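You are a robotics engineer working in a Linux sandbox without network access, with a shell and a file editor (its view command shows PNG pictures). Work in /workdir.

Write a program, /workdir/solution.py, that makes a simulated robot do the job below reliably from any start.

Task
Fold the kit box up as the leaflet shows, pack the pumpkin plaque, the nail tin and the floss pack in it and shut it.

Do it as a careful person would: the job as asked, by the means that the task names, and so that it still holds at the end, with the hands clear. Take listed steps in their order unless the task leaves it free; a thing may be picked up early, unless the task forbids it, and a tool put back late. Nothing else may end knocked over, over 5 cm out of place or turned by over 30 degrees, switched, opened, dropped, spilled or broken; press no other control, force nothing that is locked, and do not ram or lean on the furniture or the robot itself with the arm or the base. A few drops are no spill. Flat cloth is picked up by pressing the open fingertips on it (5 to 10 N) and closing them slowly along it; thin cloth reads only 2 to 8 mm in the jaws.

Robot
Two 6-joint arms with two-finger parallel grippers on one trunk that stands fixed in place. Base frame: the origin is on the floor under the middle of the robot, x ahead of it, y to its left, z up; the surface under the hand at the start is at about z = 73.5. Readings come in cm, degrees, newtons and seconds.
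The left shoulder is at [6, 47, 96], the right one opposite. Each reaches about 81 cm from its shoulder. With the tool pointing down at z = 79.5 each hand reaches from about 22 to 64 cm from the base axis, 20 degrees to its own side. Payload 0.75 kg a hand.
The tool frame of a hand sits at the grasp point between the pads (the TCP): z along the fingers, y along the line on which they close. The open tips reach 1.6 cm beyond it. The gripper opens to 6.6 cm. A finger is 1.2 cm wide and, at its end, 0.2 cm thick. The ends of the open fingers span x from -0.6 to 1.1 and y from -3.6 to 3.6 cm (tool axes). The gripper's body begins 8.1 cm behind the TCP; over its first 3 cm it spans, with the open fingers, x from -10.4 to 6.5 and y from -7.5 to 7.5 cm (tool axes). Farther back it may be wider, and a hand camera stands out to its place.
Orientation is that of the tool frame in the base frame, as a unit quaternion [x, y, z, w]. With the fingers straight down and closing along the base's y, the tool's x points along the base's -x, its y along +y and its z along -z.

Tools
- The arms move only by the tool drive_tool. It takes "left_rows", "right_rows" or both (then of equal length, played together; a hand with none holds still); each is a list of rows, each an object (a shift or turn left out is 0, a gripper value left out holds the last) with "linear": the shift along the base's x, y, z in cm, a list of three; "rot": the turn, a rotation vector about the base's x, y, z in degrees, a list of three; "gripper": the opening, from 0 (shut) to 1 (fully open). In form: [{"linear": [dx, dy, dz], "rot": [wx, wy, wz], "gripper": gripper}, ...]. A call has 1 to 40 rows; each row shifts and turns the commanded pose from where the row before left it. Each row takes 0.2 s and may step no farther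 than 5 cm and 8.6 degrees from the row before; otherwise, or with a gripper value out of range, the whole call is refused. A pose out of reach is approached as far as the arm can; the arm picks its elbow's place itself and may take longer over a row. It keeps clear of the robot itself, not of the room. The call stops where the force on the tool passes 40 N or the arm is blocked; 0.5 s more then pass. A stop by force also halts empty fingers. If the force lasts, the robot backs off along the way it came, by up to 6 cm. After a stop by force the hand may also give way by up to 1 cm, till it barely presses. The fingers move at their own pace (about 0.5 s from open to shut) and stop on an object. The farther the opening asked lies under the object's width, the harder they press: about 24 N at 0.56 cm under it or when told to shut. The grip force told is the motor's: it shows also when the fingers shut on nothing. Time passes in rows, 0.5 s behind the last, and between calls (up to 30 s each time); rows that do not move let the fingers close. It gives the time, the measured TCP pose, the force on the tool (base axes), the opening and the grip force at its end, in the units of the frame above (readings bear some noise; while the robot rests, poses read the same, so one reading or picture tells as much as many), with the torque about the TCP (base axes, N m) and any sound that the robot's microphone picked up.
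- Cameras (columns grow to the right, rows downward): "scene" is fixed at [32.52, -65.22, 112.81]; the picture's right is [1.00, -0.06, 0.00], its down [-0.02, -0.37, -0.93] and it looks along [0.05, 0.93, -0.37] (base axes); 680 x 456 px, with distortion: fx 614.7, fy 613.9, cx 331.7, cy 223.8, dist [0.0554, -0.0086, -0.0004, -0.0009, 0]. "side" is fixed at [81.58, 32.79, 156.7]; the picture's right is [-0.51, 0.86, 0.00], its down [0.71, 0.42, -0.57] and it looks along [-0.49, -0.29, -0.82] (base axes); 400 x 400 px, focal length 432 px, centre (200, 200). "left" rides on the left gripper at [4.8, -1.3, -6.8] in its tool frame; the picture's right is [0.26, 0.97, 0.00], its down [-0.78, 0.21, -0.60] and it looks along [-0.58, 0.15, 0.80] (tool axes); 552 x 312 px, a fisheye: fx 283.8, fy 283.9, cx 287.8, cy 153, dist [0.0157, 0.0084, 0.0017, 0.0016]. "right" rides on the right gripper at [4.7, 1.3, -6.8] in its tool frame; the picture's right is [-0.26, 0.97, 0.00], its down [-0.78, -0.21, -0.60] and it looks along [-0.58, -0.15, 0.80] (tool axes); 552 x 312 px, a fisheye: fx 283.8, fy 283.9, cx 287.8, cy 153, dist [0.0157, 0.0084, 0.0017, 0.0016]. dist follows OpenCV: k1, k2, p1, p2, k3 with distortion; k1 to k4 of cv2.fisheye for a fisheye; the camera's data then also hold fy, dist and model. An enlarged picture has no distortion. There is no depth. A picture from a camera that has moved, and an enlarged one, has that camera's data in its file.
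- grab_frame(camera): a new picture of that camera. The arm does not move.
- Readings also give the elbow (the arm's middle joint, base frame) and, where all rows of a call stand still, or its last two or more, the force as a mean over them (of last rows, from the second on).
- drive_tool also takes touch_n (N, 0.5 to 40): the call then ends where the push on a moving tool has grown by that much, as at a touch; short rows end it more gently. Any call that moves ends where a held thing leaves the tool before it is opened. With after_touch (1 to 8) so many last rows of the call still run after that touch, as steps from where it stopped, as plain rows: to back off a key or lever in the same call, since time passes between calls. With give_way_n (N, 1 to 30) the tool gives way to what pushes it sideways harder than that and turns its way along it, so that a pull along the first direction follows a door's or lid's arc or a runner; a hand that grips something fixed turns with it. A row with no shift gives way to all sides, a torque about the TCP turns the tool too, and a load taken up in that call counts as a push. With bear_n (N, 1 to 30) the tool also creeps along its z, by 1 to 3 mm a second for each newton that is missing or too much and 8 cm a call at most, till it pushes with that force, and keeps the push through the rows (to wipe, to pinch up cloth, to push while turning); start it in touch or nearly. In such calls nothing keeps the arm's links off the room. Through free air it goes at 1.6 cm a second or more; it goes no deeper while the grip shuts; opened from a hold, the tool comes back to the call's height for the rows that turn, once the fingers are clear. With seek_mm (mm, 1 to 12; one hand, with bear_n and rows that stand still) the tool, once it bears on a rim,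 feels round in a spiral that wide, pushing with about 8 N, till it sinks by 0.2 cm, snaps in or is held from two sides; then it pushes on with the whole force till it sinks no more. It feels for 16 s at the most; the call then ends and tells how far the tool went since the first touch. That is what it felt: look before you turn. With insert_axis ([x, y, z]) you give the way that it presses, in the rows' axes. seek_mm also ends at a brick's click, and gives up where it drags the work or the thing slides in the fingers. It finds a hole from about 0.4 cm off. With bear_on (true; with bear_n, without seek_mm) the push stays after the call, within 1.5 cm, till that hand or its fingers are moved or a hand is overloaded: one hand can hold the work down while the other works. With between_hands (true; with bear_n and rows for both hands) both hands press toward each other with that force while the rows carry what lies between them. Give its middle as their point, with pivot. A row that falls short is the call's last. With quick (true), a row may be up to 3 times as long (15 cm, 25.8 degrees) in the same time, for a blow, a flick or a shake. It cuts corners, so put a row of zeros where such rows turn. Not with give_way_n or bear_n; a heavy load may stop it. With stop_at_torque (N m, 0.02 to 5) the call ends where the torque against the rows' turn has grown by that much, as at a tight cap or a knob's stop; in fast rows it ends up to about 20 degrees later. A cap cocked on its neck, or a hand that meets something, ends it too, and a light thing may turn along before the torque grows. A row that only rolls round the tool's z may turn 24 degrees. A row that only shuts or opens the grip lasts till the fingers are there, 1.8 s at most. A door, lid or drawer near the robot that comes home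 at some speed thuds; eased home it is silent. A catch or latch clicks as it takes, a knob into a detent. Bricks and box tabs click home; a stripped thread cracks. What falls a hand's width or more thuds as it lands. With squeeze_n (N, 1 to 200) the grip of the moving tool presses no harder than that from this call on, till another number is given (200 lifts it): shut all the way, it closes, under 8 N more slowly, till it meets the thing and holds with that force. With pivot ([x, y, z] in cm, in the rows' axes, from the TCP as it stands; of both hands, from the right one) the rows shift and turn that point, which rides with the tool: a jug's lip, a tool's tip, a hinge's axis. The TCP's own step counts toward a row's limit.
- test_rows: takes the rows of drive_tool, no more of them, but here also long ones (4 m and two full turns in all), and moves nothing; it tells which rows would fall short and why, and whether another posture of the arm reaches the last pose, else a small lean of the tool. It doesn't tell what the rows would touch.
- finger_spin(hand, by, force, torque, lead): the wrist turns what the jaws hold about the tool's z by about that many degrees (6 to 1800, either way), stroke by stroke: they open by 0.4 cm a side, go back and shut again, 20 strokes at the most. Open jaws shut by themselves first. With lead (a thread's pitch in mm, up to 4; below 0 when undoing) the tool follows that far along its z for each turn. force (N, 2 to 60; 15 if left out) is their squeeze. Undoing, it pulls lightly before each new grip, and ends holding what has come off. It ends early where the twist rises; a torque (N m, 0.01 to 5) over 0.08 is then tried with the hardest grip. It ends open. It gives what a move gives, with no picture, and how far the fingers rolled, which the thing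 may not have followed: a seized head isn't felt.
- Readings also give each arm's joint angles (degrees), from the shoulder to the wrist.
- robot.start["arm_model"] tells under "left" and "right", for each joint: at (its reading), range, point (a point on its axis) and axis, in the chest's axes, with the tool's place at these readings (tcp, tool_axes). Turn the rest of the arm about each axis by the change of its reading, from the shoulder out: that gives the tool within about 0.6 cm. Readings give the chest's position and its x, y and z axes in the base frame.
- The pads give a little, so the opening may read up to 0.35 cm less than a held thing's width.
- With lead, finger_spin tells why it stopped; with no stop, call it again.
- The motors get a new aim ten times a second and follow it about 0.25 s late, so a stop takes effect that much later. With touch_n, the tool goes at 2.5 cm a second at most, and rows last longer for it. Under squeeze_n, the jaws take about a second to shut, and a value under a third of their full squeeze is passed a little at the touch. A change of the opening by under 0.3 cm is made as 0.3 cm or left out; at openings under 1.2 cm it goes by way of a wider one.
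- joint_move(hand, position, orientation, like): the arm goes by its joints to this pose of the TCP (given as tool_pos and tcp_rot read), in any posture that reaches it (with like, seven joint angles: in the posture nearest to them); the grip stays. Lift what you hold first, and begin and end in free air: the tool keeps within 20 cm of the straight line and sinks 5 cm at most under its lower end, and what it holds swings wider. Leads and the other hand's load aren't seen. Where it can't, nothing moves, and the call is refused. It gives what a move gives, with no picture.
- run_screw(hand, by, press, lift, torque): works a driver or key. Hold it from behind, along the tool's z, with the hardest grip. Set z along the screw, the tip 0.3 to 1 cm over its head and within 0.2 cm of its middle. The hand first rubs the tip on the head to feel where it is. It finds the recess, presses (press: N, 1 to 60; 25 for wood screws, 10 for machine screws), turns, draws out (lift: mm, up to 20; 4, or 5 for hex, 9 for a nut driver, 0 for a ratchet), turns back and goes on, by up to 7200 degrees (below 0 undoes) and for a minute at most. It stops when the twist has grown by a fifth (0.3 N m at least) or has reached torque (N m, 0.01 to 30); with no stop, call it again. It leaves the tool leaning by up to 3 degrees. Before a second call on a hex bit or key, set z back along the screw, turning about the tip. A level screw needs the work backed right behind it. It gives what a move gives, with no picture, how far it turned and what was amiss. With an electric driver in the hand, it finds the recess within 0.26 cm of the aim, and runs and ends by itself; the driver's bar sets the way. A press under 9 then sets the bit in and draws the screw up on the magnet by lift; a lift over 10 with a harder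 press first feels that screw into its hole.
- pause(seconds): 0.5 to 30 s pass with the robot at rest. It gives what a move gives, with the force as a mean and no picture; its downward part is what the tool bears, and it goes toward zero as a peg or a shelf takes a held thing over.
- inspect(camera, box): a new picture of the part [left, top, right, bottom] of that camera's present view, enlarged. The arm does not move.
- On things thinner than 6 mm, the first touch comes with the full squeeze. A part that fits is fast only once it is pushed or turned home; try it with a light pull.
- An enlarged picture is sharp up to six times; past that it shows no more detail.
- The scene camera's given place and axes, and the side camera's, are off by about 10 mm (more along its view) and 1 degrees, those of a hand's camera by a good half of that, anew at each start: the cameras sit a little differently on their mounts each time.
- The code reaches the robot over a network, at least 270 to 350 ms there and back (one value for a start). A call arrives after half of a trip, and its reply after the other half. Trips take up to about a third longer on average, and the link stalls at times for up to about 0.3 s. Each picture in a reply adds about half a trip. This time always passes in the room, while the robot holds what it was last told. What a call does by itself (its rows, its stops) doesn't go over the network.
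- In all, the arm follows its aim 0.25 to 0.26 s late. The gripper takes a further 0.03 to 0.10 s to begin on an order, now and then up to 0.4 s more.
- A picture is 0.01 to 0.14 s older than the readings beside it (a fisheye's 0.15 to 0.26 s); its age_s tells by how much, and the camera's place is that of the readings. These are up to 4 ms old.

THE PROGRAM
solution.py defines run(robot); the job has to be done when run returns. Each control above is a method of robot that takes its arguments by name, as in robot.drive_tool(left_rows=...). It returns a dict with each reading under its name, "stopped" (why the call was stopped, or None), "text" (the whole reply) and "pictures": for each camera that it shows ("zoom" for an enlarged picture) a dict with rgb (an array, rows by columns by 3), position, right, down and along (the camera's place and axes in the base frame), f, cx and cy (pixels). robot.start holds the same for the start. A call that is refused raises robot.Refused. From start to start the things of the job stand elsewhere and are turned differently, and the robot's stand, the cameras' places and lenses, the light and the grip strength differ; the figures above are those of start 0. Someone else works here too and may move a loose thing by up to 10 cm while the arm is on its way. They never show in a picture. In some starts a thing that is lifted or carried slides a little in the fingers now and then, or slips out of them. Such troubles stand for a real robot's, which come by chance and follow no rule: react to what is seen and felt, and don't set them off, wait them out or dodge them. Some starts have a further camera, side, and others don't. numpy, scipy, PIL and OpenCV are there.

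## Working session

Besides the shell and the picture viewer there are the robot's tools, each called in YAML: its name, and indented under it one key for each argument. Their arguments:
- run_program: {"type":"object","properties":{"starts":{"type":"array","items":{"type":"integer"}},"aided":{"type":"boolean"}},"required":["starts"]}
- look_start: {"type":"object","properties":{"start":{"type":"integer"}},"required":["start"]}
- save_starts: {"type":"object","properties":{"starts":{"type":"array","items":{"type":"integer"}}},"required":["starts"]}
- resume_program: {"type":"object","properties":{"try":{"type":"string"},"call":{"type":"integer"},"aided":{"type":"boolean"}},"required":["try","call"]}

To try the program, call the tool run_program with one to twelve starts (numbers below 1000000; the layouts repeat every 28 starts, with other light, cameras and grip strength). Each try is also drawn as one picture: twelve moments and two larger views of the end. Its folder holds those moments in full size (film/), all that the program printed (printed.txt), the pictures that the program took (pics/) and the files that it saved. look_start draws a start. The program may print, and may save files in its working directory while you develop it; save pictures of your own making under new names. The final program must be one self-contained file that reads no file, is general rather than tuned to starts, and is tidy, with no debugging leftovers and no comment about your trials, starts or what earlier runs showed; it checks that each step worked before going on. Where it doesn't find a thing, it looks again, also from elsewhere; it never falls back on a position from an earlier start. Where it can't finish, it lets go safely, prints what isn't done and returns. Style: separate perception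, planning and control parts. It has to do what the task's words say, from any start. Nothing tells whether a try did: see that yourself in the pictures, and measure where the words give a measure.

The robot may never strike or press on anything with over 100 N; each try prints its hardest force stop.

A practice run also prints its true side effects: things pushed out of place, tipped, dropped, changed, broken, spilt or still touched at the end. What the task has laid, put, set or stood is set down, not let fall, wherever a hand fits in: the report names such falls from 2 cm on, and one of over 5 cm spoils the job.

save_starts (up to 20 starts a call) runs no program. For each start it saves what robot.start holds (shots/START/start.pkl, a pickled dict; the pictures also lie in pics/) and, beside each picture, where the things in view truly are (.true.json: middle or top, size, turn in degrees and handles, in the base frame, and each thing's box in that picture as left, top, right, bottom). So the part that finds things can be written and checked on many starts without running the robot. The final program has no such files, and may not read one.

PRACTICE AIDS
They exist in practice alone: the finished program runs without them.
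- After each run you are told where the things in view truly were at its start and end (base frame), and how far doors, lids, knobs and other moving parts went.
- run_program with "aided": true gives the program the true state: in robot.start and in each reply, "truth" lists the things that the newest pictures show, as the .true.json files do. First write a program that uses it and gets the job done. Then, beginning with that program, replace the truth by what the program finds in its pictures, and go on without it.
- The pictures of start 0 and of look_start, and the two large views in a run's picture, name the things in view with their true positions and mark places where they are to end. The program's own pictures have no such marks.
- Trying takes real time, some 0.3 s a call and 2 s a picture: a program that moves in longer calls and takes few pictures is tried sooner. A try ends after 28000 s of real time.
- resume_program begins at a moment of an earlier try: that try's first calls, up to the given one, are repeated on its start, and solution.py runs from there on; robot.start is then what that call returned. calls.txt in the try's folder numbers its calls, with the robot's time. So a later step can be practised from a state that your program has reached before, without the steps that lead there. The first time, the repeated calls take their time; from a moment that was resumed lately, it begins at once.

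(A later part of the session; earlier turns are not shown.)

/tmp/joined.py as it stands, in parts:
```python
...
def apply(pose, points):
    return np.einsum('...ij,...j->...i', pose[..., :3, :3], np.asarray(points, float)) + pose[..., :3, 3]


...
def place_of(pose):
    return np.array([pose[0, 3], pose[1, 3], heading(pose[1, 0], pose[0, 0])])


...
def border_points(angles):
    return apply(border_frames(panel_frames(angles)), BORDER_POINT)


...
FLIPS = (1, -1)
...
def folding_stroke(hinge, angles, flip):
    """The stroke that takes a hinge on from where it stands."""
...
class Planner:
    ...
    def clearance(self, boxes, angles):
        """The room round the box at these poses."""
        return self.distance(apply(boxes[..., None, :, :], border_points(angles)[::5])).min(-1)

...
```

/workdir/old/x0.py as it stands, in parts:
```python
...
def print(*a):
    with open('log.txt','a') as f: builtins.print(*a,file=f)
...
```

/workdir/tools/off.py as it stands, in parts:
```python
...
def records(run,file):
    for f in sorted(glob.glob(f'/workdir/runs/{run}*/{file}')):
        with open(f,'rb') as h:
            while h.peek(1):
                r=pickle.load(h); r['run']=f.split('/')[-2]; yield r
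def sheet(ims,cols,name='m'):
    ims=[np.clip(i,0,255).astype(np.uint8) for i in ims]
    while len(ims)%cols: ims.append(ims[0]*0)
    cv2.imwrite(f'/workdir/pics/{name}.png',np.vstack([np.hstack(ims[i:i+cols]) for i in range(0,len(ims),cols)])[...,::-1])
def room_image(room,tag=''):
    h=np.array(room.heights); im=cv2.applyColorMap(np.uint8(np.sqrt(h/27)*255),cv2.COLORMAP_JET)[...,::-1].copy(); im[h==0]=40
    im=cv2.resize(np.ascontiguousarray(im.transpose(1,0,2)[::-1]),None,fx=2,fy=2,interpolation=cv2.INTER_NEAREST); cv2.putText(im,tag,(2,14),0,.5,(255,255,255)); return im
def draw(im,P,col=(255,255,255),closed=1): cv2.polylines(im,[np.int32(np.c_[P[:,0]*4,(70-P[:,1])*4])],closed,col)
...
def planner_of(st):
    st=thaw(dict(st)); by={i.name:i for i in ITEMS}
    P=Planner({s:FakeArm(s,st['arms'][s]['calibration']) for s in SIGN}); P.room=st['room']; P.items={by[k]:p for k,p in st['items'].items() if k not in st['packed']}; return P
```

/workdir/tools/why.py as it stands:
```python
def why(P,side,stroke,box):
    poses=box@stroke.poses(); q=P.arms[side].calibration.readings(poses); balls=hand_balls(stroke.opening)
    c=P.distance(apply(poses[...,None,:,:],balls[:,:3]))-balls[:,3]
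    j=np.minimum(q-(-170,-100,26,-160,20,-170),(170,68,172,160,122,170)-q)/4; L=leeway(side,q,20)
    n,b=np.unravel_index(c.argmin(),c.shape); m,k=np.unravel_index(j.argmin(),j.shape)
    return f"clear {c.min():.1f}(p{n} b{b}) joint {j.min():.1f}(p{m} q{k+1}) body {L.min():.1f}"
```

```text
truly, parts that move: kit box right side turns from 90 (shut) to 0 (open) degrees: -0 at the start, -0 to 145 on the way, 89.4 at the end; kit box front wall turns from 90 (shut) to 0 (open) degrees: -0 at the start, -0.1 to 90.5 on the way, 89.5 at the end; kit box back wall turns from 90 (shut) to 0 (open) degrees: -0 at the start, -1.8 to 24.6 on the way, 11 at the end; kit box right front ear turns from 90 (shut) to 0 (open) degrees: -0 at the start, -17 to 161.1 on the way, 89.6 at the end; kit box right back ear turns from 90 (shut) to 0 (open) degrees: 0 at the start, -17.2 to 172 on the way, 97.2 at the end; kit box left front ear turns from 90 (shut) to 0 (open) degrees: -0 at the start, -15.9 to 167.9 on the way, 89.6 at the end; kit box wall top turns from 90 (shut) to 0 (open) degrees: -0 at the start, -0 to 91 on the way, 89.5 at the end; kit box left side turns from 90 (shut) to 0 (open) degrees: -0 at the start, -0 to 144.4 on the way, 89.4 at the end

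start 13: the program ran to its end; ended at 3300 s after 1136 calls; force stops 1, the hardest at 40 N; side effects: none; picture: runs/092_start13/film.png
truly, at the start (base frame, cm): kit box middle [32.6, 22.6, 73.6], turned 54.0 degrees; pumpkin plaque middle [59.3, 14.0, 74.3], turned 17.0 degrees; kit box inside top [32.5, 22.7, 73.8], turned 54.0 degrees; nail tin middle [31.5, -1.8, 74.3], turned 175.0 degrees; floss pack middle [48.1, 2.2, 74.3], turned 32.0 degrees; leaflet middle [45.9, 47.5, 86.8], turned -29.0 degrees; kit box right side middle [38.8, 30.9, 73.6], turned to -0.0 degrees (shut 90.0, open 0.0); kit box right front ear middle [47.0, 24.8, 73.6], turned to -0.0 degrees (shut 90.0, open 0.0); kit box right back ear middle [30.5, 36.9, 73.6], turned to 0.0 degrees (shut 90.0, open 0.0); kit box front wall middle [40.9, 16.4, 73.6], turned to -0.0 degrees (shut 90.0, open 0.0); kit box wall top middle [43.3, 14.6, 73.6], turned to -0.0 degrees (shut 90.0, open 0.0); kit box inner wall middle [45.7, 12.9, 73.6], turned to -0.0 degrees (shut 90.0, open 0.0); string pin middle [46.2, -8.3, 75.9], turned -45.0 degrees; kit box back wall middle [24.3, 28.7, 73.6], turned to -0.0 degrees (shut 90.0, open 0.0); kit box left front ear middle [34.8, 8.2, 73.6], turned to -0.0 degrees (shut 90.0, open 0.0); string pin middle [49.1, -5.5, 75.9], turned -45.0 degrees
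truly, at the end (base frame, cm): kit box middle [33.8, 0.8, 73.6], turned -9.0 degrees; pumpkin plaque middle [34.0, 4.5, 74.6], turned 84.0 degrees; kit box inside top [33.8, 1.0, 73.8], turned -9.0 degrees; nail tin middle [31.0, -1.3, 74.6], turned -96.0 degrees; floss pack middle [36.1, -2.4, 74.6], turned -99.0 degrees; leaflet middle [46.9, 48.7, 86.8], turned -31.0 degrees; kit box left back ear middle [30.3, 8.8, 76.3], turned to 89.6 degrees (shut 90.0, open 0.0); kit box wall top middle [32.7, -6.5, 79.0], turned to 90.0 degrees (shut 90.0, open 0.0); kit box back wall middle [35.0, 8.5, 76.3], turned to 87.7 degrees (shut 90.0, open 0.0)
truly, parts that move: kit box right side turns from 90 (shut) to 0 (open) degrees: -0 at the start, -0 to 148 on the way, 89.7 at the end; kit box right front ear turns from 90 (shut) to 0 (open) degrees: -0 at the start, -25.1 to 165.2 on the way, 89.6 at the end; kit box right back ear turns from 90 (shut) to 0 (open) degrees: 0 at the start, -25.3 to 172 on the way, 89.5 at the end; kit box front wall turns from 90 (shut) to 0 (open) degrees: -0 at the start, -0.1 to 90.5 on the way, 89.5 at the end; kit box wall top turns from 90 (shut) to 0 (open) degrees: -0 at the start, -0.3 to 91.2 on the way, 90 at the end; kit box inner wall turns from 90 (shut) to 0 (open) degrees: -0 at the start, -0.5 to 118.5 on the way, 89.2 at the end; kit box back wall turns from 90 (shut) to 0 (open) degrees: -0 at the start, -1.6 to 90.5 on the way, 87.7 at the end; kit box left front ear turns from 90 (shut) to 0 (open) degrees: -0 at the start, -14.8 to 165.1 on the way, 89.6 at the end

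start 15: the program ran to its end; ended at 3166 s after 1128 calls; force stops 2, the hardest at 40 N; side effects: none; picture: runs/092_start15/film.png
truly, at the start (base frame, cm): kit box middle [33.2, 15.0, 73.6], turned 72.0 degrees; pumpkin plaque middle [59.0, 6.9, 74.3], turned 4.0 degrees; kit box inside top [33.0, 15.1, 73.8], turned 72.0 degrees; nail tin middle [40.1, -11.1, 74.3], turned 42.0 degrees; floss pack middle [52.3, -4.9, 74.3], turned -84.0 degrees; kit box right side middle [36.4, 24.8, 73.6], turned to -0.0 degrees (shut 90.0, open 0.0); kit box right front ear middle [46.1, 21.7, 73.6], turned to -0.0 degrees (shut 90.0, open 0.0); kit box right back ear middle [26.6, 28.0, 73.6], turned to 0.0 degrees (shut 90.0, open 0.0); kit box front wall middle [43.0, 11.8, 73.6], turned to -0.0 degrees (shut 90.0, open 0.0); kit box back wall middle [23.4, 18.2, 73.6], turned to -0.0 degrees (shut 90.0, open 0.0); kit box wall top middle [45.9, 10.9, 73.6], turned to -0.0 degrees (shut 90.0, open 0.0); kit box inner wall middle [48.7, 10.0, 73.6], turned to -0.0 degrees (shut 90.0, open 0.0); kit box left side middle [30.0, 5.2, 73.6], turned to -0.0 degrees (shut 90.0, open 0.0); kit box left front ear middle [39.8, 2.0, 73.6], turned to -0.0 degrees (shut 90.0, open 0.0); string pin middle [53.3, -15.4, 75.9], turned -45.0 degrees; leaflet middle [58.0, 38.2, 86.8], turned -35.0 degrees
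truly, at the end (base frame, cm): kit box middle [27.6, 9.3, 73.6], turned 1.0 degrees; pumpkin plaque middle [27.7, 12.5, 74.6], turned 87.0 degrees; kit box inside top [27.6, 9.4, 73.8], turned 1.0 degrees; nail tin middle [24.0, 6.6, 74.6], turned 92.0 degrees; floss pack middle [30.2, 6.7, 74.6], turned -88.0 degrees; kit box back wall middle [27.4, 17.0, 76.3], turned to 87.9 degrees (shut 90.0, open 0.0); kit box right back ear middle [32.2, 16.7, 76.3], turned to 89.5 degrees (shut 90.0, open 0.0); kit box left back ear middle [22.7, 16.5, 76.3], turned to 89.9 degrees (shut 90.0, open 0.0); leaflet middle [59.8, 39.5, 86.8], turned -39.0 degrees; kit box lid middle [27.6, 10.0, 78.7], turned to 93.9 degrees (shut 90.0, open 0.0); kit box right lid wing middle [34.8, 9.8, 76.7], turned to 89.8 degrees (shut 90.0, open 0.0); kit box left lid wing middle [20.4, 9.5, 76.7], turned to 90.2 degrees (shut 90.0, open 0.0); kit box right side middle [35.3, 9.4, 76.3], turned to 89.6 degrees (shut 90.0, open 0.0); kit box left side middle [19.9, 9.1, 76.3], turned to 89.6 degrees (shut 90.0, open 0.0)
truly, parts that move: kit box right side turns from 90 (shut) to 0 (open) degrees: -0 at the start, -0 to 146.9 on the way, 89.6 at the end; kit box right front ear turns from 90 (shut) to 0 (open) degrees: -0 at the start, -22.4 to 162.5 on the way, 89.6 at the end; kit box right back ear turns from 90 (shut) to 0 (open) degrees: 0 at the start, -22.6 to 172 on the way, 89.5 at the end; kit box front wall turns from 90 (shut) to 0 (open) degrees: -0 at the start, -0.1 to 92 on the way, 89.5 at the end; kit box back wall turns from 90 (shut) to 0 (open) degrees: -0 at the start, -1.3 to 90.5 on the way, 87.9 at the end; kit box wall top turns from 90 (shut) to 0 (open) degrees: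 -0 at the start, -0 to 91.2 on the way, 89.8 at the end; kit box inner wall turns from 90 (shut) to 0 (open) degrees: -0 at the start, -0.3 to 122.6 on the way, 89.4 at the end; kit box left side turns from 90 (shut) to 0 (open) degrees: -0 at the start, -0 to 143 on the way, 89.6 at the end

start 18: the program ran to its end; ended at 330 s after 127 calls; force stops 1, the hardest at 40 N; side effects: none; picture: runs/092_start18/film.png
truly, at the start (base frame, cm): kit box middle [39.5, 17.7, 73.6], turned -3.0 degrees; pumpkin plaque middle [60.4, -5.0, 74.3], turned -115.0 degrees; kit box inside top [39.5, 17.8, 73.8], turned -3.0 degrees; nail tin middle [23.8, -5.1, 74.3], turned -13.0 degrees; floss pack middle [40.2, -11.1, 74.3], turned 79.0 degrees; string pin middle [34.8, -18.6, 75.9], turned -90.0 degrees; string pin middle [30.8, -18.6, 75.9], turned -90.0 degrees; string pin middle [38.8, -18.6, 75.9], turned -90.0 degrees; string pin middle [26.8, -18.6, 75.9], turned -90.0 degrees; string pin middle [34.8, -23.4, 75.9], turned -90.0 degrees; string pin middle [42.8, -18.6, 75.9], turned -90.0 degrees; string pin middle [30.8, -23.4, 75.9], turned -90.0 degrees; kit box left side middle [29.1, 18.2, 73.6], turned to -0.0 degrees (shut 90.0, open 0.0); string pin middle [38.8, -23.4, 75.9], turned -90.0 degrees; string pin middle [26.8, -23.4, 75.9], turned -90.0 degrees; kit box back wall middle [39.9, 28.0, 73.6], turned to -0.0 degrees (shut 90.0, open 0.0)
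truly, at the end (base frame, cm): kit box middle [42.6, 16.8, 73.7], turned -1.0 degrees; pumpkin plaque middle [60.4, -5.0, 74.3], turned -115.0 degrees; kit box inside top [42.6, 17.0, 73.8], turned -1.0 degrees; nail tin middle [23.8, -5.1, 74.3], turned -13.0 degrees; floss pack middle [40.2, -11.1, 74.3], turned 79.0 degrees; string-art panel middle [36.8, -39.0, 74.9], turned -90.0 degrees; kit box left lid wing middle [33.6, 37.4, 73.7], turned to 0.0 degrees (shut 90.0, open 0.0); kit box left back ear middle [34.5, 27.1, 76.3], turned to -7.3 degrees (shut 90.0, open 0.0); stem cutout middle [30.5, -56.4, 74.1], turned -20.0 degrees; string pin middle [26.8, -23.4, 75.9], turned -90.0 degrees; string pin middle [30.8, -23.4, 75.9], turned -90.0 degrees; string pin middle [34.8, -23.4, 75.9], turned -90.0 degrees; kit box lid flap middle [43.0, 46.3, 73.7], turned to 0.0 degrees (shut 90.0, open 0.0); kit box lid middle [42.9, 36.9, 73.7], turned to -0.0 degrees (shut 90.0, open 0.0); string pin middle [38.8, -23.4, 75.9], turned -90.0 degrees; leaf cutout middle [40.8, -57.0, 74.1], turned 70.0 degrees
truly, parts that move: kit box left side turns from 90 (shut) to 0 (open) degrees: -0 at the start, -0 to 147.5 on the way, 84.3 at the end; kit box back wall turns from 90 (shut) to 0 (open) degrees: -0 at the start, -0 to 0.1 on the way, 0 at the end; kit box front wall turns from 90 (shut) to 0 (open) degrees: -0 at the start, -0 to 0.3 on the way, 0.1 at the end; kit box right side turns from 90 (shut) to 0 (open) degrees: -0 at the start, -0 to 0.2 on the way, 0.1 at the end; kit box wall top turns from 90 (shut) to 0 (open) degrees: -0 at the start, -0 to -0 on the way, -0 at the end; kit box left back ear turns from 90 (shut) to 0 (open) degrees: 0 at the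 start, -23.8 to 0 on the way, -7.3 at the end; kit box left front ear turns from 90 (shut) to 0 (open) degrees: -0 at the start, -23.7 to -0 on the way, -7.2 at the end; kit box right back ear turns from 90 (shut) to 0 (open) degrees: 0 at the start, 0 to 0.1 on the way, 0 at the end

start 20: the program ran to its end; ended at 2579 s after 938 calls; force stops 0; side effects: none; picture: runs/092_start20/film.png
truly, at the start (base frame, cm): kit box middle [27.0, 14.1, 73.6], turned 19.0 degrees; pumpkin plaque middle [50.3, -4.3, 74.3], turned -6.0 degrees; kit box inside top [27.0, 14.3, 73.8], turned 19.0 degrees; nail tin middle [25.0, -11.6, 74.3], turned 24.0 degrees; floss pack middle [35.5, -11.0, 74.3], turned 74.0 degrees; kit box right side middle [36.8, 17.4, 73.6], turned to -0.0 degrees (shut 90.0, open 0.0); string pin middle [30.8, -18.6, 75.9], turned -90.0 degrees; string pin middle [34.8, -18.6, 75.9], turned -90.0 degrees; kit box right front ear middle [40.1, 7.7, 73.6], turned to -0.0 degrees (shut 90.0, open 0.0); string pin middle [26.8, -18.6, 75.9], turned -90.0 degrees; string pin middle [38.8, -18.6, 75.9], turned -90.0 degrees; kit box right back ear middle [33.5, 27.1, 73.6], turned to 0.0 degrees (shut 90.0, open 0.0); string pin middle [30.8, -23.4, 75.9], turned -90.0 degrees; string pin middle [34.8, -23.4, 75.9], turned -90.0 degrees; string pin middle [42.8, -18.6, 75.9], turned -90.0 degrees; string pin middle [26.8, -23.4, 75.9], turned -90.0 degrees
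truly, at the end (base frame, cm): kit box middle [41.9, 14.4, 73.6], turned -1.0 degrees; kit box inside top [41.9, 14.6, 73.8], turned -1.0 degrees; nail tin middle [39.4, 11.3, 74.6], turned -91.0 degrees; floss pack middle [44.5, 11.6, 74.6], turned 90.0 degrees; string-art panel middle [36.8, -39.0, 74.9], turned -90.0 degrees; string pin middle [30.8, -23.4, 75.9], turned -90.0 degrees; string pin middle [26.8, -23.4, 75.9], turned -90.0 degrees; string pin middle [34.8, -23.4, 75.9], turned -90.0 degrees; stem cutout middle [30.5, -56.4, 74.1], turned -20.0 degrees; string pin middle [38.8, -23.4, 75.9], turned -90.0 degrees; string pin middle [42.8, -23.4, 75.9], turned -90.0 degrees; string pin middle [30.8, -18.6, 75.9], turned -90.0 degrees; string pin middle [26.8, -18.6, 75.9], turned -90.0 degrees; leaf cutout middle [40.8, -57.0, 74.1], turned 70.0 degrees; string pin middle [34.8, -18.6, 75.9], turned -90.0 degrees; pin holder middle [34.8, -21.0, 74.5], turned -90.0 degrees
truly, parts that move: kit box right side turns from 90 (shut) to 0 (open) degrees: -0 at the start, -0 to 144.2 on the way, 89.5 at the end; kit box right front ear turns from 90 (shut) to 0 (open) degrees: -0 at the start, -15.8 to 161.9 on the way, 89.6 at the end; kit box right back ear turns from 90 (shut) to 0 (open) degrees: 0 at the start, -15.9 to 172 on the way, 90.5 at the end; kit box front wall turns from 90 (shut) to 0 (open) degrees: -0 at the start, -0.9 to 90.5 on the way, 89.5 at the end; kit box back wall turns from 90 (shut) to 0 (open) degrees: -0 at the start, -1.8 to 90.6 on the way, 87.8 at the end; kit box wall top turns from 90 (shut) to 0 (open) degrees: -0 at the start, -0.2 to 86.5 on the way, 85.2 at the end; kit box inner wall turns from 90 (shut) to 0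 (open) degrees: -0 at the start, -0.4 to 129.2 on the way, 94 at the end; kit box right lid wing turns from 90 (shut) to 0 (open) degrees: 0 at the start, 0 to 171.1 on the way, 94.9 at the end

start 8: the program ran to its end; ended at 2582 s after 915 calls; force stops 0; side effects: none; picture: runs/092_start8/film.png
truly, at the start (base frame, cm): kit box middle [29.2, 9.3, 73.6], turned 44.0 degrees; pumpkin plaque middle [58.3, 11.1, 74.3], turned 109.0 degrees; kit box inside top [29.1, 9.4, 73.8], turned 44.0 degrees; nail tin middle [44.2, -13.7, 74.3], turned -138.0 degrees; floss pack middle [51.7, -7.8, 74.3], turned 74.0 degrees; kit box left front ear middle [29.0, -5.3, 73.6], turned to -0.0 degrees (shut 90.0, open 0.0); kit box inner wall middle [40.5, -2.4, 73.6], turned to -0.0 degrees (shut 90.0, open 0.0); kit box wall top middle [38.5, -0.2, 73.6], turned to -0.0 degrees (shut 90.0, open 0.0); kit box right side middle [36.6, 16.5, 73.6], turned to -0.0 degrees (shut 90.0, open 0.0); kit box front wall middle [36.4, 1.9, 73.6], turned to -0.0 degrees (shut 90.0, open 0.0); kit box right back ear middle [29.4, 23.8, 73.6], turned to 0.0 degrees (shut 90.0, open 0.0); string pin middle [53.3, -15.4, 75.9], turned -45.0 degrees; kit box left side middle [21.8, 2.1, 73.6], turned to -0.0 degrees (shut 90.0, open 0.0); kit box right front ear middle [43.7, 9.1, 73.6], turned to -0.0 degrees (shut 90.0, open 0.0); kit box back wall middle [22.0, 16.7, 73.6], turned to -0.0 degrees (shut 90.0, open 0.0); string pin middle [56.1, -12.6, 75.9], turned -45.0 degrees
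truly, at the end (base frame, cm): kit box middle [40.6, 13.0, 73.6], turned -1.0 degrees; pumpkin plaque middle [40.6, 16.7, 74.6], turned -88.0 degrees; kit box inside top [40.6, 13.2, 73.8], turned -1.0 degrees; nail tin middle [38.1, 10.1, 74.6], turned -89.0 degrees; floss pack middle [43.4, 10.4, 74.6], turned -90.0 degrees; kit box left back ear middle [36.0, 20.4, 76.3], turned to 89.5 degrees (shut 90.0, open 0.0); kit box back wall middle [40.7, 20.8, 76.3], turned to 87.8 degrees (shut 90.0, open 0.0); kit box right back ear middle [45.5, 20.3, 76.3], turned to 89.5 degrees (shut 90.0, open 0.0); kit box left lid wing middle [33.6, 13.5, 76.7], turned to 94.4 degrees (shut 90.0, open 0.0); kit box lid middle [40.6, 13.7, 78.7], turned to 93.9 degrees (shut 90.0, open 0.0); kit box left side middle [33.0, 13.1, 76.3], turned to 89.6 degrees (shut 90.0, open 0.0); kit box right lid wing middle [47.5, 13.3, 76.7], turned to 99.3 degrees (shut 90.0, open 0.0)
truly, parts that move: kit box left front ear turns from 90 (shut) to 0 (open) degrees: -0 at the start, -17 to 165.8 on the way, 89.6 at the end; kit box inner wall turns from 90 (shut) to 0 (open) degrees: -0 at the start, -0.5 to 119.5 on the way, 87.3 at the end; kit box wall top turns from 90 (shut) to 0 (open) degrees: -0 at the start, -0 to 93.3 on the way, 92.1 at the end; kit box right side turns from 90 (shut) to 0 (open) degrees: -0 at the start, -0 to 147.6 on the way, 89.6 at the end; kit box front wall turns from 90 (shut) to 0 (open) degrees: -0 at the start, -1 to 90.6 on the way, 89.5 at the end; kit box right back ear turns from 90 (shut) to 0 (open) degrees: 0 at the start, -23.7 to 172 on the way, 89.5 at the end; kit box left side turns from 90 (shut) to 0 (open) degrees: -0 at the start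, -0 to 144.9 on the way, 89.6 at the end; kit box right front ear turns from 90 (shut) to 0 (open) degrees: -0 at the start, -23.5 to 162.9 on the way, 89.6 at the end
```

```bash
cd /workdir; for d in runs/092_*; do echo "== $d"; grep -E 'STOP|WITHDRAW|FAIL|DONE' $d/log.txt | grep -v "held thing" | cut -c1-170 | head -12; done; cat tools/e.py
```

```text
== runs/092_start0
817 WITHDRAW Trouble('the item was not grasped')
944 DONE 1960s
== runs/092_start13
76 STOP stopped in row 2 (left hand): the force on the tool passed its limit at 40 N (the readings are from after the 
76 WITHDRAW Trouble('a move fell short: stopped in row 2 (left hand): the force on the tool passed its limit at 40 N (the readings are from after the stop); the c
487 WITHDRAW Trouble('the nail tin was not found')
549 WITHDRAW Trouble('the nail tin was not found')
600 WITHDRAW Trouble('the nail tin was not found')
650 WITHDRAW Trouble('the nail tin was not found')
1042 WITHDRAW Trouble('the item was not grasped')
1135 DONE 2523s
== runs/092_start15
93 STOP stopped in row 2 (left hand): the force on the tool passed its limit at 40 N (the readings are from after the 
93 WITHDRAW Trouble('a move fell short: stopped in row 2 (left hand): the force on the tool passed its limit at 40 N (the readings are from after the stop); the c
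750 STOP stopped in row 6 (left hand): the force on the tool passed its limit at 40 N (the readings are from after the 
750 WITHDRAW Trouble('a move fell short: stopped in row 6 (left hand): the force on the tool passed its limit at 40 N (the readings are from after the stop); the c
946 STOP stopped in row 6 (left hand): the force on the tool changed by as much as was asked; the commanded pose now li
946 WITHDRAW Trouble("a move fell short: stopped in row 6 (left hand): the force on the tool changed by as much as was asked; the commanded pose now lies on the ro
996 WITHDRAW Trouble("a move fell short: row 4 (row 4: the arm would meet the robot's body; short by 1.4 cm and 0.0 degrees)")
1031 WITHDRAW Trouble("a move fell short: row 27 (row 27: the arm would meet the robot's body; short by 0.3 cm and 1.0 degrees)")
1127 DONE 2547s
== runs/092_start18
77 STOP stopped in row 3 (left hand): the force on the tool passed its limit at 40 N (the readings are from after the 
77 WITHDRAW Trouble('a move fell short: stopped in row 3 (left hand): the force on the tool passed its limit at 40 N (the readings are from after the stop); the c
123 FAIL Trouble('there is no room to work on the box') [('experiment', 2284), ('work', 2143), ('fold_tray', 2049), ('bend', 2003), ('g', 2201), ('make_room', 1965)]
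123 WITHDRAW Trouble('there is no room to work on the box')
== runs/092_start20
937 DONE 1988s
== runs/092_start24
637 STOP stopped in row 2 (right hand): the force on the tool passed its limit at 42 N (the readings are from after the
637 WITHDRAW Trouble('a move fell short: stopped in row 2 (right hand): the force on the tool passed its limit at 42 N (the readings are from after the stop); the 
712 FAIL Trouble('the front wall does not lock') [('experiment', 2284), ('work', 2143), ('fold_tray', 2063)]
712 WITHDRAW Trouble('the front wall does not lock')
== runs/092_start25
695 STOP stopped in row 6 (left hand): the force on the tool passed its limit at 44 N (the readings are from after the 
695 WITHDRAW Trouble('a move fell short: stopped in row 6 (left hand): the force on the tool passed its limit at 44 N (the readings are from after the stop); the c
913 DONE 1983s
== runs/092_start26
957 DONE 2069s
== runs/092_start27
458 STOP stopped in row 6 (left hand): the force on the tool passed its limit at 40 N (the readings are from after the 
458 WITHDRAW Trouble('a move fell short: stopped in row 6 (left hand): the force on the tool passed its limit at 40 N (the readings are from after the stop); the c
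1015 DONE 2112s
== runs/092_start3
919 DONE 2033s
== runs/092_start6
705 STOP stopped in row 2 (left hand): the force on the tool passed its limit at 46 N (the readings are from after the 
705 WITHDRAW Trouble('a move fell short: stopped in row 2 (left hand): the force on the tool passed its limit at 46 N (the readings are from after the stop); the c
775 STOP stopped in row 4 (left hand): the force on the tool changed by as much as was asked; the commanded pose now li
775 WITHDRAW Trouble("a move fell short: stopped in row 4 (left hand): the force on the tool changed by as much as was asked; the commanded pose now lies on the ro
928 STOP stopped in row 8 (left hand): the force on the tool passed its limit at 40 N (the readings are from after the 
928 WITHDRAW Trouble('a move fell short: stopped in row 8 (left hand): the force on the tool passed its limit at 40 N (the readings are from after the stop); the c
959 WITHDRAW Trouble('a move fell short: row 8 (row 8: joint 6 at its end (1 is at the shoulder); short by 0.6 cm and 6.0 degrees)')
970 FAIL Trouble('the box is not as expected') [('experiment', 2284), ('work', 2149), ('shut_lid', 2131), ('lower_lid', 2122), ('observe', 1934), ('g', 2201), ('observe',
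970 WITHDRAW Trouble('the box is not as expected')
== runs/092_start8
914 DONE 2018s
# ---- logging
def T(h):
    t = true_angles(2); return round(t[h]) if h in t else '?'
def job_state(job):
    return dict(arms={s: {k: v for k, v in a.__dict__.items() if k not in ('link', 'view')} for s, a in job.arms.items()}, box=job.lookout.box, angles=dict(job.angles), room=job.planner.room,
                items={i.name: p for i, p in job.planner.items.items()}, floor=job.crew.floor, time=job.crew.link.readings['time'], parked=set(job.crew.parked), locked=job.locked, packed=[i.name for i in job.packed], M=DEV.get('M'))
def restore(job, st):
    st = thaw(st); by = {i.name: i for i in ITEMS}; DEV['n'] = st['n']; DEV['M'] = st['M']; DEV['truth'] = st['truth']
    for s, a in job.arms.items(): a.__dict__.update(st['arms'][s]); a.view.hide_fingers(a.calibration.lens, OPEN, 5)
    job.lookout.box, job.lookout.angles, job.planner.room = st['box'], st['angles'], st['room']; job.planner.items = {by[k]: p for k, p in st['items'].items() if k not in st['packed']}
    job.crew.floor, job.crew.parked, job.locked, job.packed = st['floor'], st['parked'], st['locked'], [by[k] for k in st['packed']]; job.lookout.fixed = set(['front', 'top', 'inner'] + SIDES + FRONT_EARS) if job.locked else set()
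def save(job): record('states.pkl', **job_state(job))
def err(pose, name='kit box'):
    e = place_of(DEV['M'] @ pose) - true_place(name); e[2] = (e[2] + 90) % 180 - 90; return e
def after_setup(r, job):
    DEV['M'] = lying(true_place(), BOX_LEVEL) @ inv(job.lookout.box) if 'kit box' in DEV['truth'] else np.eye(4)
    note('SETUP', place_of(job.lookout.box), *[err(p, i.name) for i, p in job.planner.items.items()], f"{_time.time()-DEV['t0']:.0f}s")
def after_track(r, views, guess, angles, ranges, *a):
    DEV['fits'] = DEV.get('fits', []) + [f'{r[0].share:.2f}/{r[0].count}/{min(r[1], 99):.0f}']
    record('views.pkl', view=views[-1], nth=len(views), guess=guess, angles=dict(angles), ranges=ranges, args=a, M=DEV['M'], fit=r[0].angles)
def after_observe(r, look, ranges, side='left'):
    t = true_angles(1); off = [f'{short(h)}{look.angles[h]:.0f}/{t[h]:.0f}' for h in t if h not in ranges and abs(look.angles[h] - t[h]) > 6]
    note(DEV.pop('did', side), *[f'{short(h)}={look.angles[h]:.0f}/{T(h)}' for h in ranges], *[f"^{DEV['max'].get(h, 0):.0f}" for h in list(ranges)[-1:] if DEV.get('max')], 'e', err(look.box), *DEV.pop('fits', []), *(['OFF'] + off if off else []))
def before_perform(crew, stroke, base):
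    DEV['max'] = {}
    m = crew.planner.margins('left', [stroke], base)[0]; DEV['did'] = f"{stroke.kind}{len(stroke.work)} m{m:.1f}" 
wrap(Job, 'set_up', after=after_setup); wrap(None, 'track_box', after=after_track); wrap(Lookout, 'observe', after=after_observe); wrap(Crew, 'perform', before=before_perform)
wrap(Planner, 'moving', after=lambda r, p, box, angles, demands, wishes: note('place', place_of(box), '->', place_of(r.way[-1]), p.fitness(box, demands), '->', r[2], p.fitness(r.way[-1], wishes), 'items', len(p.items)))
def start_trace(hinges, name='kit box'):
    def f(crew, *a):
        DEV['trace'] = (hinges, name, lying(true_place(name))); note('TRACE', *hinges, *[f"m{JOB.planner.margins(side, [s], a[-1][side])[0]:.1f}" for s in a if isinstance(s, Stroke) for side in ['right' if s.work[0].pose[1, 2] > 0 else 'left']])
    return f
def after_drive(r, link, ways, *a, **k):
    for h, v in true_angles(0).items(): DEV.setdefault('max', {})[h] = max(v, DEV.get('max', {}).get(h, -99))
    if 'trace' not in DEV: return
    hinges, name, first = DEV['trace']; t = true_angles(0)
    for arm in ways:
        if np.allclose(arm.base, np.eye(4)) and hinges: continue
        base = arm.base if hinges else lying(true_place(name)); tip = (inv(base) @ (np.eye(4) if hinges else DEV['M']) @ arm.pose())[:3, 3] + (0, 7.65 * bool(hinges), 0); f = arm.force() @ base[:3, :3]
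        note('  ', arm.side[0], tip, 'F', *[f'{v:.0f}' for v in f], '|', *[f'{t[h]:.0f}' if h in t else '?' for h in hinges], '' if hinges else f'w{arm.opening():.1f}', '|', place_of(inv(first) @ lying(true_place(name))))
wrap(Link, 'drive', after=after_drive)
wrap(Crew, 'crease_front', before=start_trace(['front', 'top', 'inner'])); wrap(Crew, 'lock_front', before=start_trace(['front', 'top', 'inner'] + SIDES + FRONT_EARS)); wrap(Crew, 'lift_lid', before=start_trace(['back', 'lid', 'flap'] + WINGS + BACK_EARS)); wrap(Crew, 'shut_lid', before=start_trace(['back', 'lid', 'flap'] + WINGS + BACK_EARS))
wrap(Crew, 'carry', before=lambda crew, haul, source: start_trace([], [i.name for i, p in JOB.planner.items.items() if p is source][0])(crew))
wrap(Job, 'attempt', after=lambda *a: DEV.pop('trace', 0))
wrap(Job, 'haul', before=lambda job, item, r: note('haul', item.name, r.side, r.margin, 'w', r.grasp.width, 'lean', np.degrees(np.arccos(-r.grasp.pose[2, 2])), place_of(job.planner.items[item]), '->', place_of(r.goal)))
wrap(Item, 'find', after=lambda r, item, views, *a: 'M' in DEV and (record('finds.pkl', view=views[-1], name=item.name, args=a, M=DEV['M']), note('find', item.name, None if r is None else err(r, item.name), '' if r is None else item.shown(views[-1], r))))
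wrap(Crew, 'withdraw', before=lambda c: note('WITHDRAW', repr(sys.exc_info()[1])[:150]))
wrap(Job, 'make_room', before=lambda job, *a, **k: save(job))
wrap(Planner, 'route', after=lambda r, p, side, *a: len(r) > 2 and p.margin(side, np.array(r)[1:-1], least_bend=0) < -.5 and note('route', side, p.margin(side, np.array(r)[:, None], least_bend=0)))
def run(robot):
    global JOB
    job = JOB = Job(Counted(robot))
    try:
        if STATE: restore(job, min(pickle.loads(zlib.decompress(base64.b64decode(STATE))), key=lambda st: abs(st['time'] - robot.start['time'])))
        else: job.set_up()
        experiment(job); note('DONE', f"{_time.time()-DEV['t0']:.0f}s")
    except Exception as e:
        note('FAIL', repr(e)[:300], [(f.name, f.lineno) for f in traceback.extract_tb(e.__traceback__)][1:]); job.crew.withdraw()
    for side in SIGN: job.attempt(job.crew.park, side)
def experiment(job): job.work()
```

```bash
cd /workdir && tail -60 runs/092_start18/log.txt | cut -c1-230
```

```text
3 route left [-2.4 -1.9 0.5 0.5 0.5 0.5 0.5 0.5 0.5 0.5 0.5 0.5 0.5]
46 SETUP [38.7 17.9 -2.5] [-0.1 0.0 0.5] [-0.1 0.2 -1.5] [-0.1 0.1 -2.5] 130s
66 STOP stopped in row 5 (left hand): the held thing left the tool; the commanded pose is now the measured one
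69 scoop3 m2.6 ls=21/21 ^48 e [-0.0 0.1 -0.1] 0.99/412/85
77 STOP stopped in row 3 (left hand): the force on the tool passed its limit at 40 N (the readings are from after the 
77 WITHDRAW Trouble('a move fell short: stopped in row 3 (left hand): the force on the tool passed its limit at 40 N (the readings are from after the stop); the c
82 hoist3 m3.6 ls=26/25 ^54 e [0.0 -0.1 -0.2] 0.98/370/67
93 hoist3 m3.9 ls=33/34 ^72 e [-0.1 0.2 -0.2] 0.94/363/76
103 press20 m4.0 ls=60/62 ^120 e [-0.0 -0.2 -0.2] 0.94/356/88
113 press21 m3.0 ls=77/79 ^144 e [-0.0 0.0 -0.5] 0.99/285/94
123 press19 m3.7 ls=83/84 ^148 e [0.1 0.1 0.3] 0.93/284/55 OFF lbe0/-7 lfe0/-7
123 place [41.9 17.1 -0.3] -> [41.9 17.1 -0.3] -3.8 -> -3.8 -3.8 items 3
123 place [41.9 17.1 -0.3] -> [41.9 17.1 -0.3] -3.8 -> -3.8 -3.8 items 0
123 FAIL Trouble('there is no room to work on the box') [('experiment', 2284), ('work', 2143), ('fold_tray', 2049), ('bend', 2003), ('g', 2201), ('make_room', 1965)]
123 WITHDRAW Trouble('there is no room to work on the box')
```

```bash
cd /workdir && cat tools/off.py && cat src/d_h_room.py && grep -n "place" runs/091_start18/log.txt | head
```

```text
# offline helper: from off import *
import sys,glob,pickle,time,json
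sys.path.insert(0,'/workdir/tools')
_src=''.join(open(f).read() for f in sorted(glob.glob('/workdir/src/*.py')))+open('/workdir/tools/dev.py').read()
open('/tmp/joined.py','w').write(_src); exec(compile(_src,'/tmp/joined.py','exec'))
def records(run,file):
    for f in sorted(glob.glob(f'/workdir/runs/{run}*/{file}')):
        with open(f,'rb') as h:
            while h.peek(1):
                r=pickle.load(h); r['run']=f.split('/')[-2]; yield r
def sheet(ims,cols,name='m'):
    ims=[np.clip(i,0,255).astype(np.uint8) for i in ims]
    while len(ims)%cols: ims.append(ims[0]*0)
    cv2.imwrite(f'/workdir/pics/{name}.png',np.vstack([np.hstack(ims[i:i+cols]) for i in range(0,len(ims),cols)])[...,::-1])
def room_image(room,tag=''):
    h=np.array(room.heights); im=cv2.applyColorMap(np.uint8(np.sqrt(h/27)*255),cv2.COLORMAP_JET)[...,::-1].copy(); im[h==0]=40
    im=cv2.resize(np.ascontiguousarray(im.transpose(1,0,2)[::-1]),None,fx=2,fy=2,interpolation=cv2.INTER_NEAREST); cv2.putText(im,tag,(2,14),0,.5,(255,255,255)); return im
def draw(im,P,col=(255,255,255),closed=1): cv2.polylines(im,[np.int32(np.c_[P[:,0]*4,(70-P[:,1])*4])],closed,col)
def setups():
    for r in records('08[23]','setup.pkl'):
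        r=thaw(r); r['all']=r['views']['left']+r['views']['right']; [v.balance() for v in r['all']]; yield r
class FakeArm:
    def __init__(s,side,cal): s.side=side; s.calibration=cal; s.q=cal.readings(frame(downward(),(27,-42*SIGN[side],102.5)))
    def aim(s): return s.calibration.hand(s.q)
def true_of(r): return {TRUE_NAMES.get(k[8:],k[8:]):t['now'] for k,t in r['truth'].items() if 'now' in t}
def true_box(r): t=r['truth']['kit box']; return inv(r['M'])@lying(np.r_[t['centre'][:2],t['yaw']],BOX_LEVEL)
def overlay(v,box,angles,k=1.5,col=(0,255,0)):
    im=cv2.resize(np.uint8(np.clip(v.rgb,0,255)),None,fx=k,fy=k)
    for p in Rims(v,box,angles).pixels: cv2.circle(im,tuple(np.int32(p*k+k/2-.5)),1,col,-1)
    return im
exec(open('/workdir/tools/why.py').read())
def planner_of(st):
    st=thaw(dict(st)); by={i.name:i for i in ITEMS}
    P=Planner({s:FakeArm(s,st['arms'][s]['calibration']) for s in SIGN}); P.room=st['room']; P.items={by[k]:p for k,p in st['items'].items() if k not in st['packed']}; return P


# ---------------------------------------------------------------- what else stands on the table
TALLEST, LOW, LEAFLET_LEAN = 27.0, 5.0, 23.0


def is_mat(rgb, brightest=1.35):
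    """The dark grey mat, or the green one beside it."""
    grey = (rgb.mean(-1) < brightest * MAT_GREY) & (np.ptp(rgb, axis=-1) < 0.2 * rgb.mean(-1))
    return grey | (rgb.mean(-1) > 0.8 * MAT_GREY) & (rgb[..., 1] > 1.06 * rgb[..., ::2].max(-1))


def is_pale(rgb):
    red, green = rgb[..., 0], rgb[..., 1]
    return (rgb.min(-1) > 1.5 * MAT_GREY) & (green > 0.9 * red) & (green < 1.1 * red)


def large_parts(mask, least):
    """The numbered regions of a mask; those of fewer pixels are left out."""
    labels, _ = ndimage.label(mask)
    return labels * (np.bincount(labels.ravel()) > least)[labels]


def sheets_in(view):
    """Where a view shows large pale things such as the leaflet; nothing else on the table stands tall."""
    labels, mask = large_parts(is_pale(view.rgb) & ~is_card(view.rgb), 500), np.zeros(view.hidden.shape, np.uint8)
    for label in np.unique(labels)[1:]:
        cv2.fillPoly(mask, [cv2.convexHull(np.argwhere(labels == label)[:, ::-1].astype(np.int32))], 1)
    return cv2.dilate(cv2.morphologyEx(mask, cv2.MORPH_CLOSE, np.ones((31, 31))), np.ones((7, 7))) > 0


def with_leaning_leaflet(heights):
    """The heights, less the air over the leaflet, which leans back from the longest straight edge of what is tall."""
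    places, tall = grid(*Room.ticks()[:2]), heights > LOW
    edge = places[tall & ndimage.binary_dilation(heights == 0) & np.all(places > (BEAM_EDGE + 4, -15), -1)]
    offsets, lines = np.arange(30, 80, 0.25), []
    for axes in turn(Z, np.arange(-40, 90, 1.0))[:, :2, :2]:
        behind, along = (edge @ axes).T
        offset = offsets[np.sum(np.abs(behind[:, None] - offsets) < 0.6, 0).argmax()]
        foot = np.sort(np.r_[along[np.abs(behind - offset) < 0.6], np.inf])
        lines.append((max(np.split(foot, np.flatnonzero(np.diff(foot) > 5) + 1), key=len), axes, offset))
    foot, axes, offset = max(lines, key=lambda line: len(line[0]))
    if len(foot) * Room.CELL < 15:
        return heights
    behind, along = np.moveaxis(places @ axes - (offset, 0), -1, 0)
    over = (along > foot[0] - 6) & (along < foot[-1] + 6)
    return np.where(over, np.minimum(heights, np.maximum(behind / np.tan(np.radians(LEAFLET_LEAN)), LOW)), heights)


class Room:
    """Heights of the obstacles over the table, and distances from them. What has not been seen counts as tall."""
    CELL, CORNER, SHAPE = 0.5, np.array([0, -50, TABLE]), (160, 240, 64)

    def __init__(self, heights=TALLEST):
        self.heights = np.broadcast_to(heights, self.SHAPE[:2])
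        x, _, z = np.ix_(*self.ticks())
        solid = np.where(x > BEAM_EDGE + 3, z - TABLE < self.heights[..., None],
                         (x <= BEAM_EDGE) & (z >= BEAM_BOTTOM) & (z <= BEAM_TOP))
        self.field = self.CELL * (ndimage.distance_transform_edt(~solid) - ndimage.distance_transform_edt(solid))

    @classmethod
    def ticks(cls):
        return [start + cls.CELL * np.arange(count) for start, count in zip(cls.CORNER, cls.SHAPE)]

    @classmethod
    def heights_from(cls, view, known):
        """How high things may be, as the view shows the mat behind them; known are polygons that count as mat."""
        bare = cv2.morphologyEx(np.uint8(is_mat(cv2.blur(view.rgb, (3, 3)), 1.7)), cv2.MORPH_OPEN, np.ones((7, 7)))
        for polygon in known:
            corners = view.pixels(apply(inv(view.camera), np.linspace(polygon, np.roll(polygon, -1, 0), 6, axis=1)))
            corners = [corners.reshape(-1, 2).round().astype(np.int32)]
            cv2.polylines(cv2.fillPoly(bare, corners, 1), corners, True, 1, 9)
        bare = cv2.morphologyEx(bare, cv2.MORPH_CLOSE, np.ones((7, 7)))
        bare, low = (large_parts(mask & ~view.hidden, 3000) > 0 for mask in (bare > 0, ~sheets_in(view)))
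        levels = np.array([0, 1, 2, 3, 4, 5, 6, 8, 10, 13, 16, 20])
        pixels = view.pixels(apply(inv(view.camera), grid(*cls.ticks()[:2], TABLE + levels)))
        u, v = np.moveaxis(np.clip(pixels, 0, view.size - 1).round().astype(int), -1, 0)
        return np.where(view.sees(pixels) & (bare[v, u] | low[v, u] & (levels >= LOW)), levels, TALLEST).min(-1)

    def distance(self, points):
        cells = np.clip((points - self.CORNER) / self.CELL, 0, np.array(self.SHAPE) - 1).round().astype(int)
        return self.field[tuple(np.moveaxis(cells, -1, 0))]
6:89 place [40.4 17.4 -1.5] -> [35.9 19.4 -1.5] 0.0 -> 2.5 -0.5
10:118 place [36.7 18.9 -2.1] -> [33.7 18.9 21.9] -1.5 -> 3.3 2.2
18:196 place [29.7 18.6 20.1] -> [34.2 18.6 -11.9] -0.3 -> 3.0 3.0
41:361 place [29.8 21.0 -33.2] -> [35.8 9.0 54.8] -0.1 -> 4.5 3.3
52:422 place [35.0 9.2 53.8] -> [42.5 13.2 5.8] -3.9 -> 2.0 2.0
65:447 place [43.1 13.8 10.5] -> [41.6 13.8 2.5] 0.5 -> 2.6 2.6
98:502 place [41.3 12.4 3.0] -> [36.8 8.4 35.0] -1.1 -> 5.9 2.8
101:519 place [37.2 8.3 34.6] -> [41.7 2.3 10.6] -6.1 -> 2.4 2.4
107:583 place [44.9 2.5 11.3] -> [44.9 2.5 35.3] -4.0 -> 4.2 3.8
133:764 place [47.7 -3.0 39.9] -> [38.7 13.0 -8.1] -5.0 -> 6.0 5.0
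```

```bash
cd /workdir && cat tools/why.py; cat > /tmp/a.py <<'E'
ims=[]
for run in ['091_start18','092_start18']:
    sts=list(records(run,'states.pkl')); st=sts[-1] if run[:3]=='092' else sts[6]
    P=planner_of(st); im=room_image(P.room,run)
    pts=apply(st['box'],border_points(st['angles']))
    for p in pts: cv2.circle(im,(int(p[0]*4),int((70-p[1])*4)),0,(255,255,255))
    for i,p in P.items.items(): draw(im,apply(p,i.top))
    ims.append(cv2.resize(im,None,fx=1.5,fy=1.5))
    print(run,place_of(st['box']),P.clearance(st['box'],st['angles']))
for f in FLIPS: why(P,'left',folding_stroke('right side',st['angles'],f),st['box'])
sheet(ims,2)
E
tools/py /tmp/a.py
```

```text
def why(P,side,stroke,box):
    poses=box@stroke.poses(); q=P.arms[side].calibration.readings(poses); balls=hand_balls(stroke.opening)
    c=P.distance(apply(poses[...,None,:,:],balls[:,:3]))-balls[:,3]
    j=np.minimum(q-(-170,-100,26,-160,20,-170),(170,68,172,160,122,170)-q)/4; L=leeway(side,q,20)
    n,b=np.unravel_index(c.argmin(),c.shape); m,k=np.unravel_index(j.argmin(),j.shape)
    return f"clear {c.min():.1f}(p{n} b{b}) joint {j.min():.1f}(p{m} q{k+1}) body {L.min():.1f}"
091_start18 [33.1  18.72 20.91] 4.0
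092_start18 [41.88 17.06 -0.26] -2.5
```

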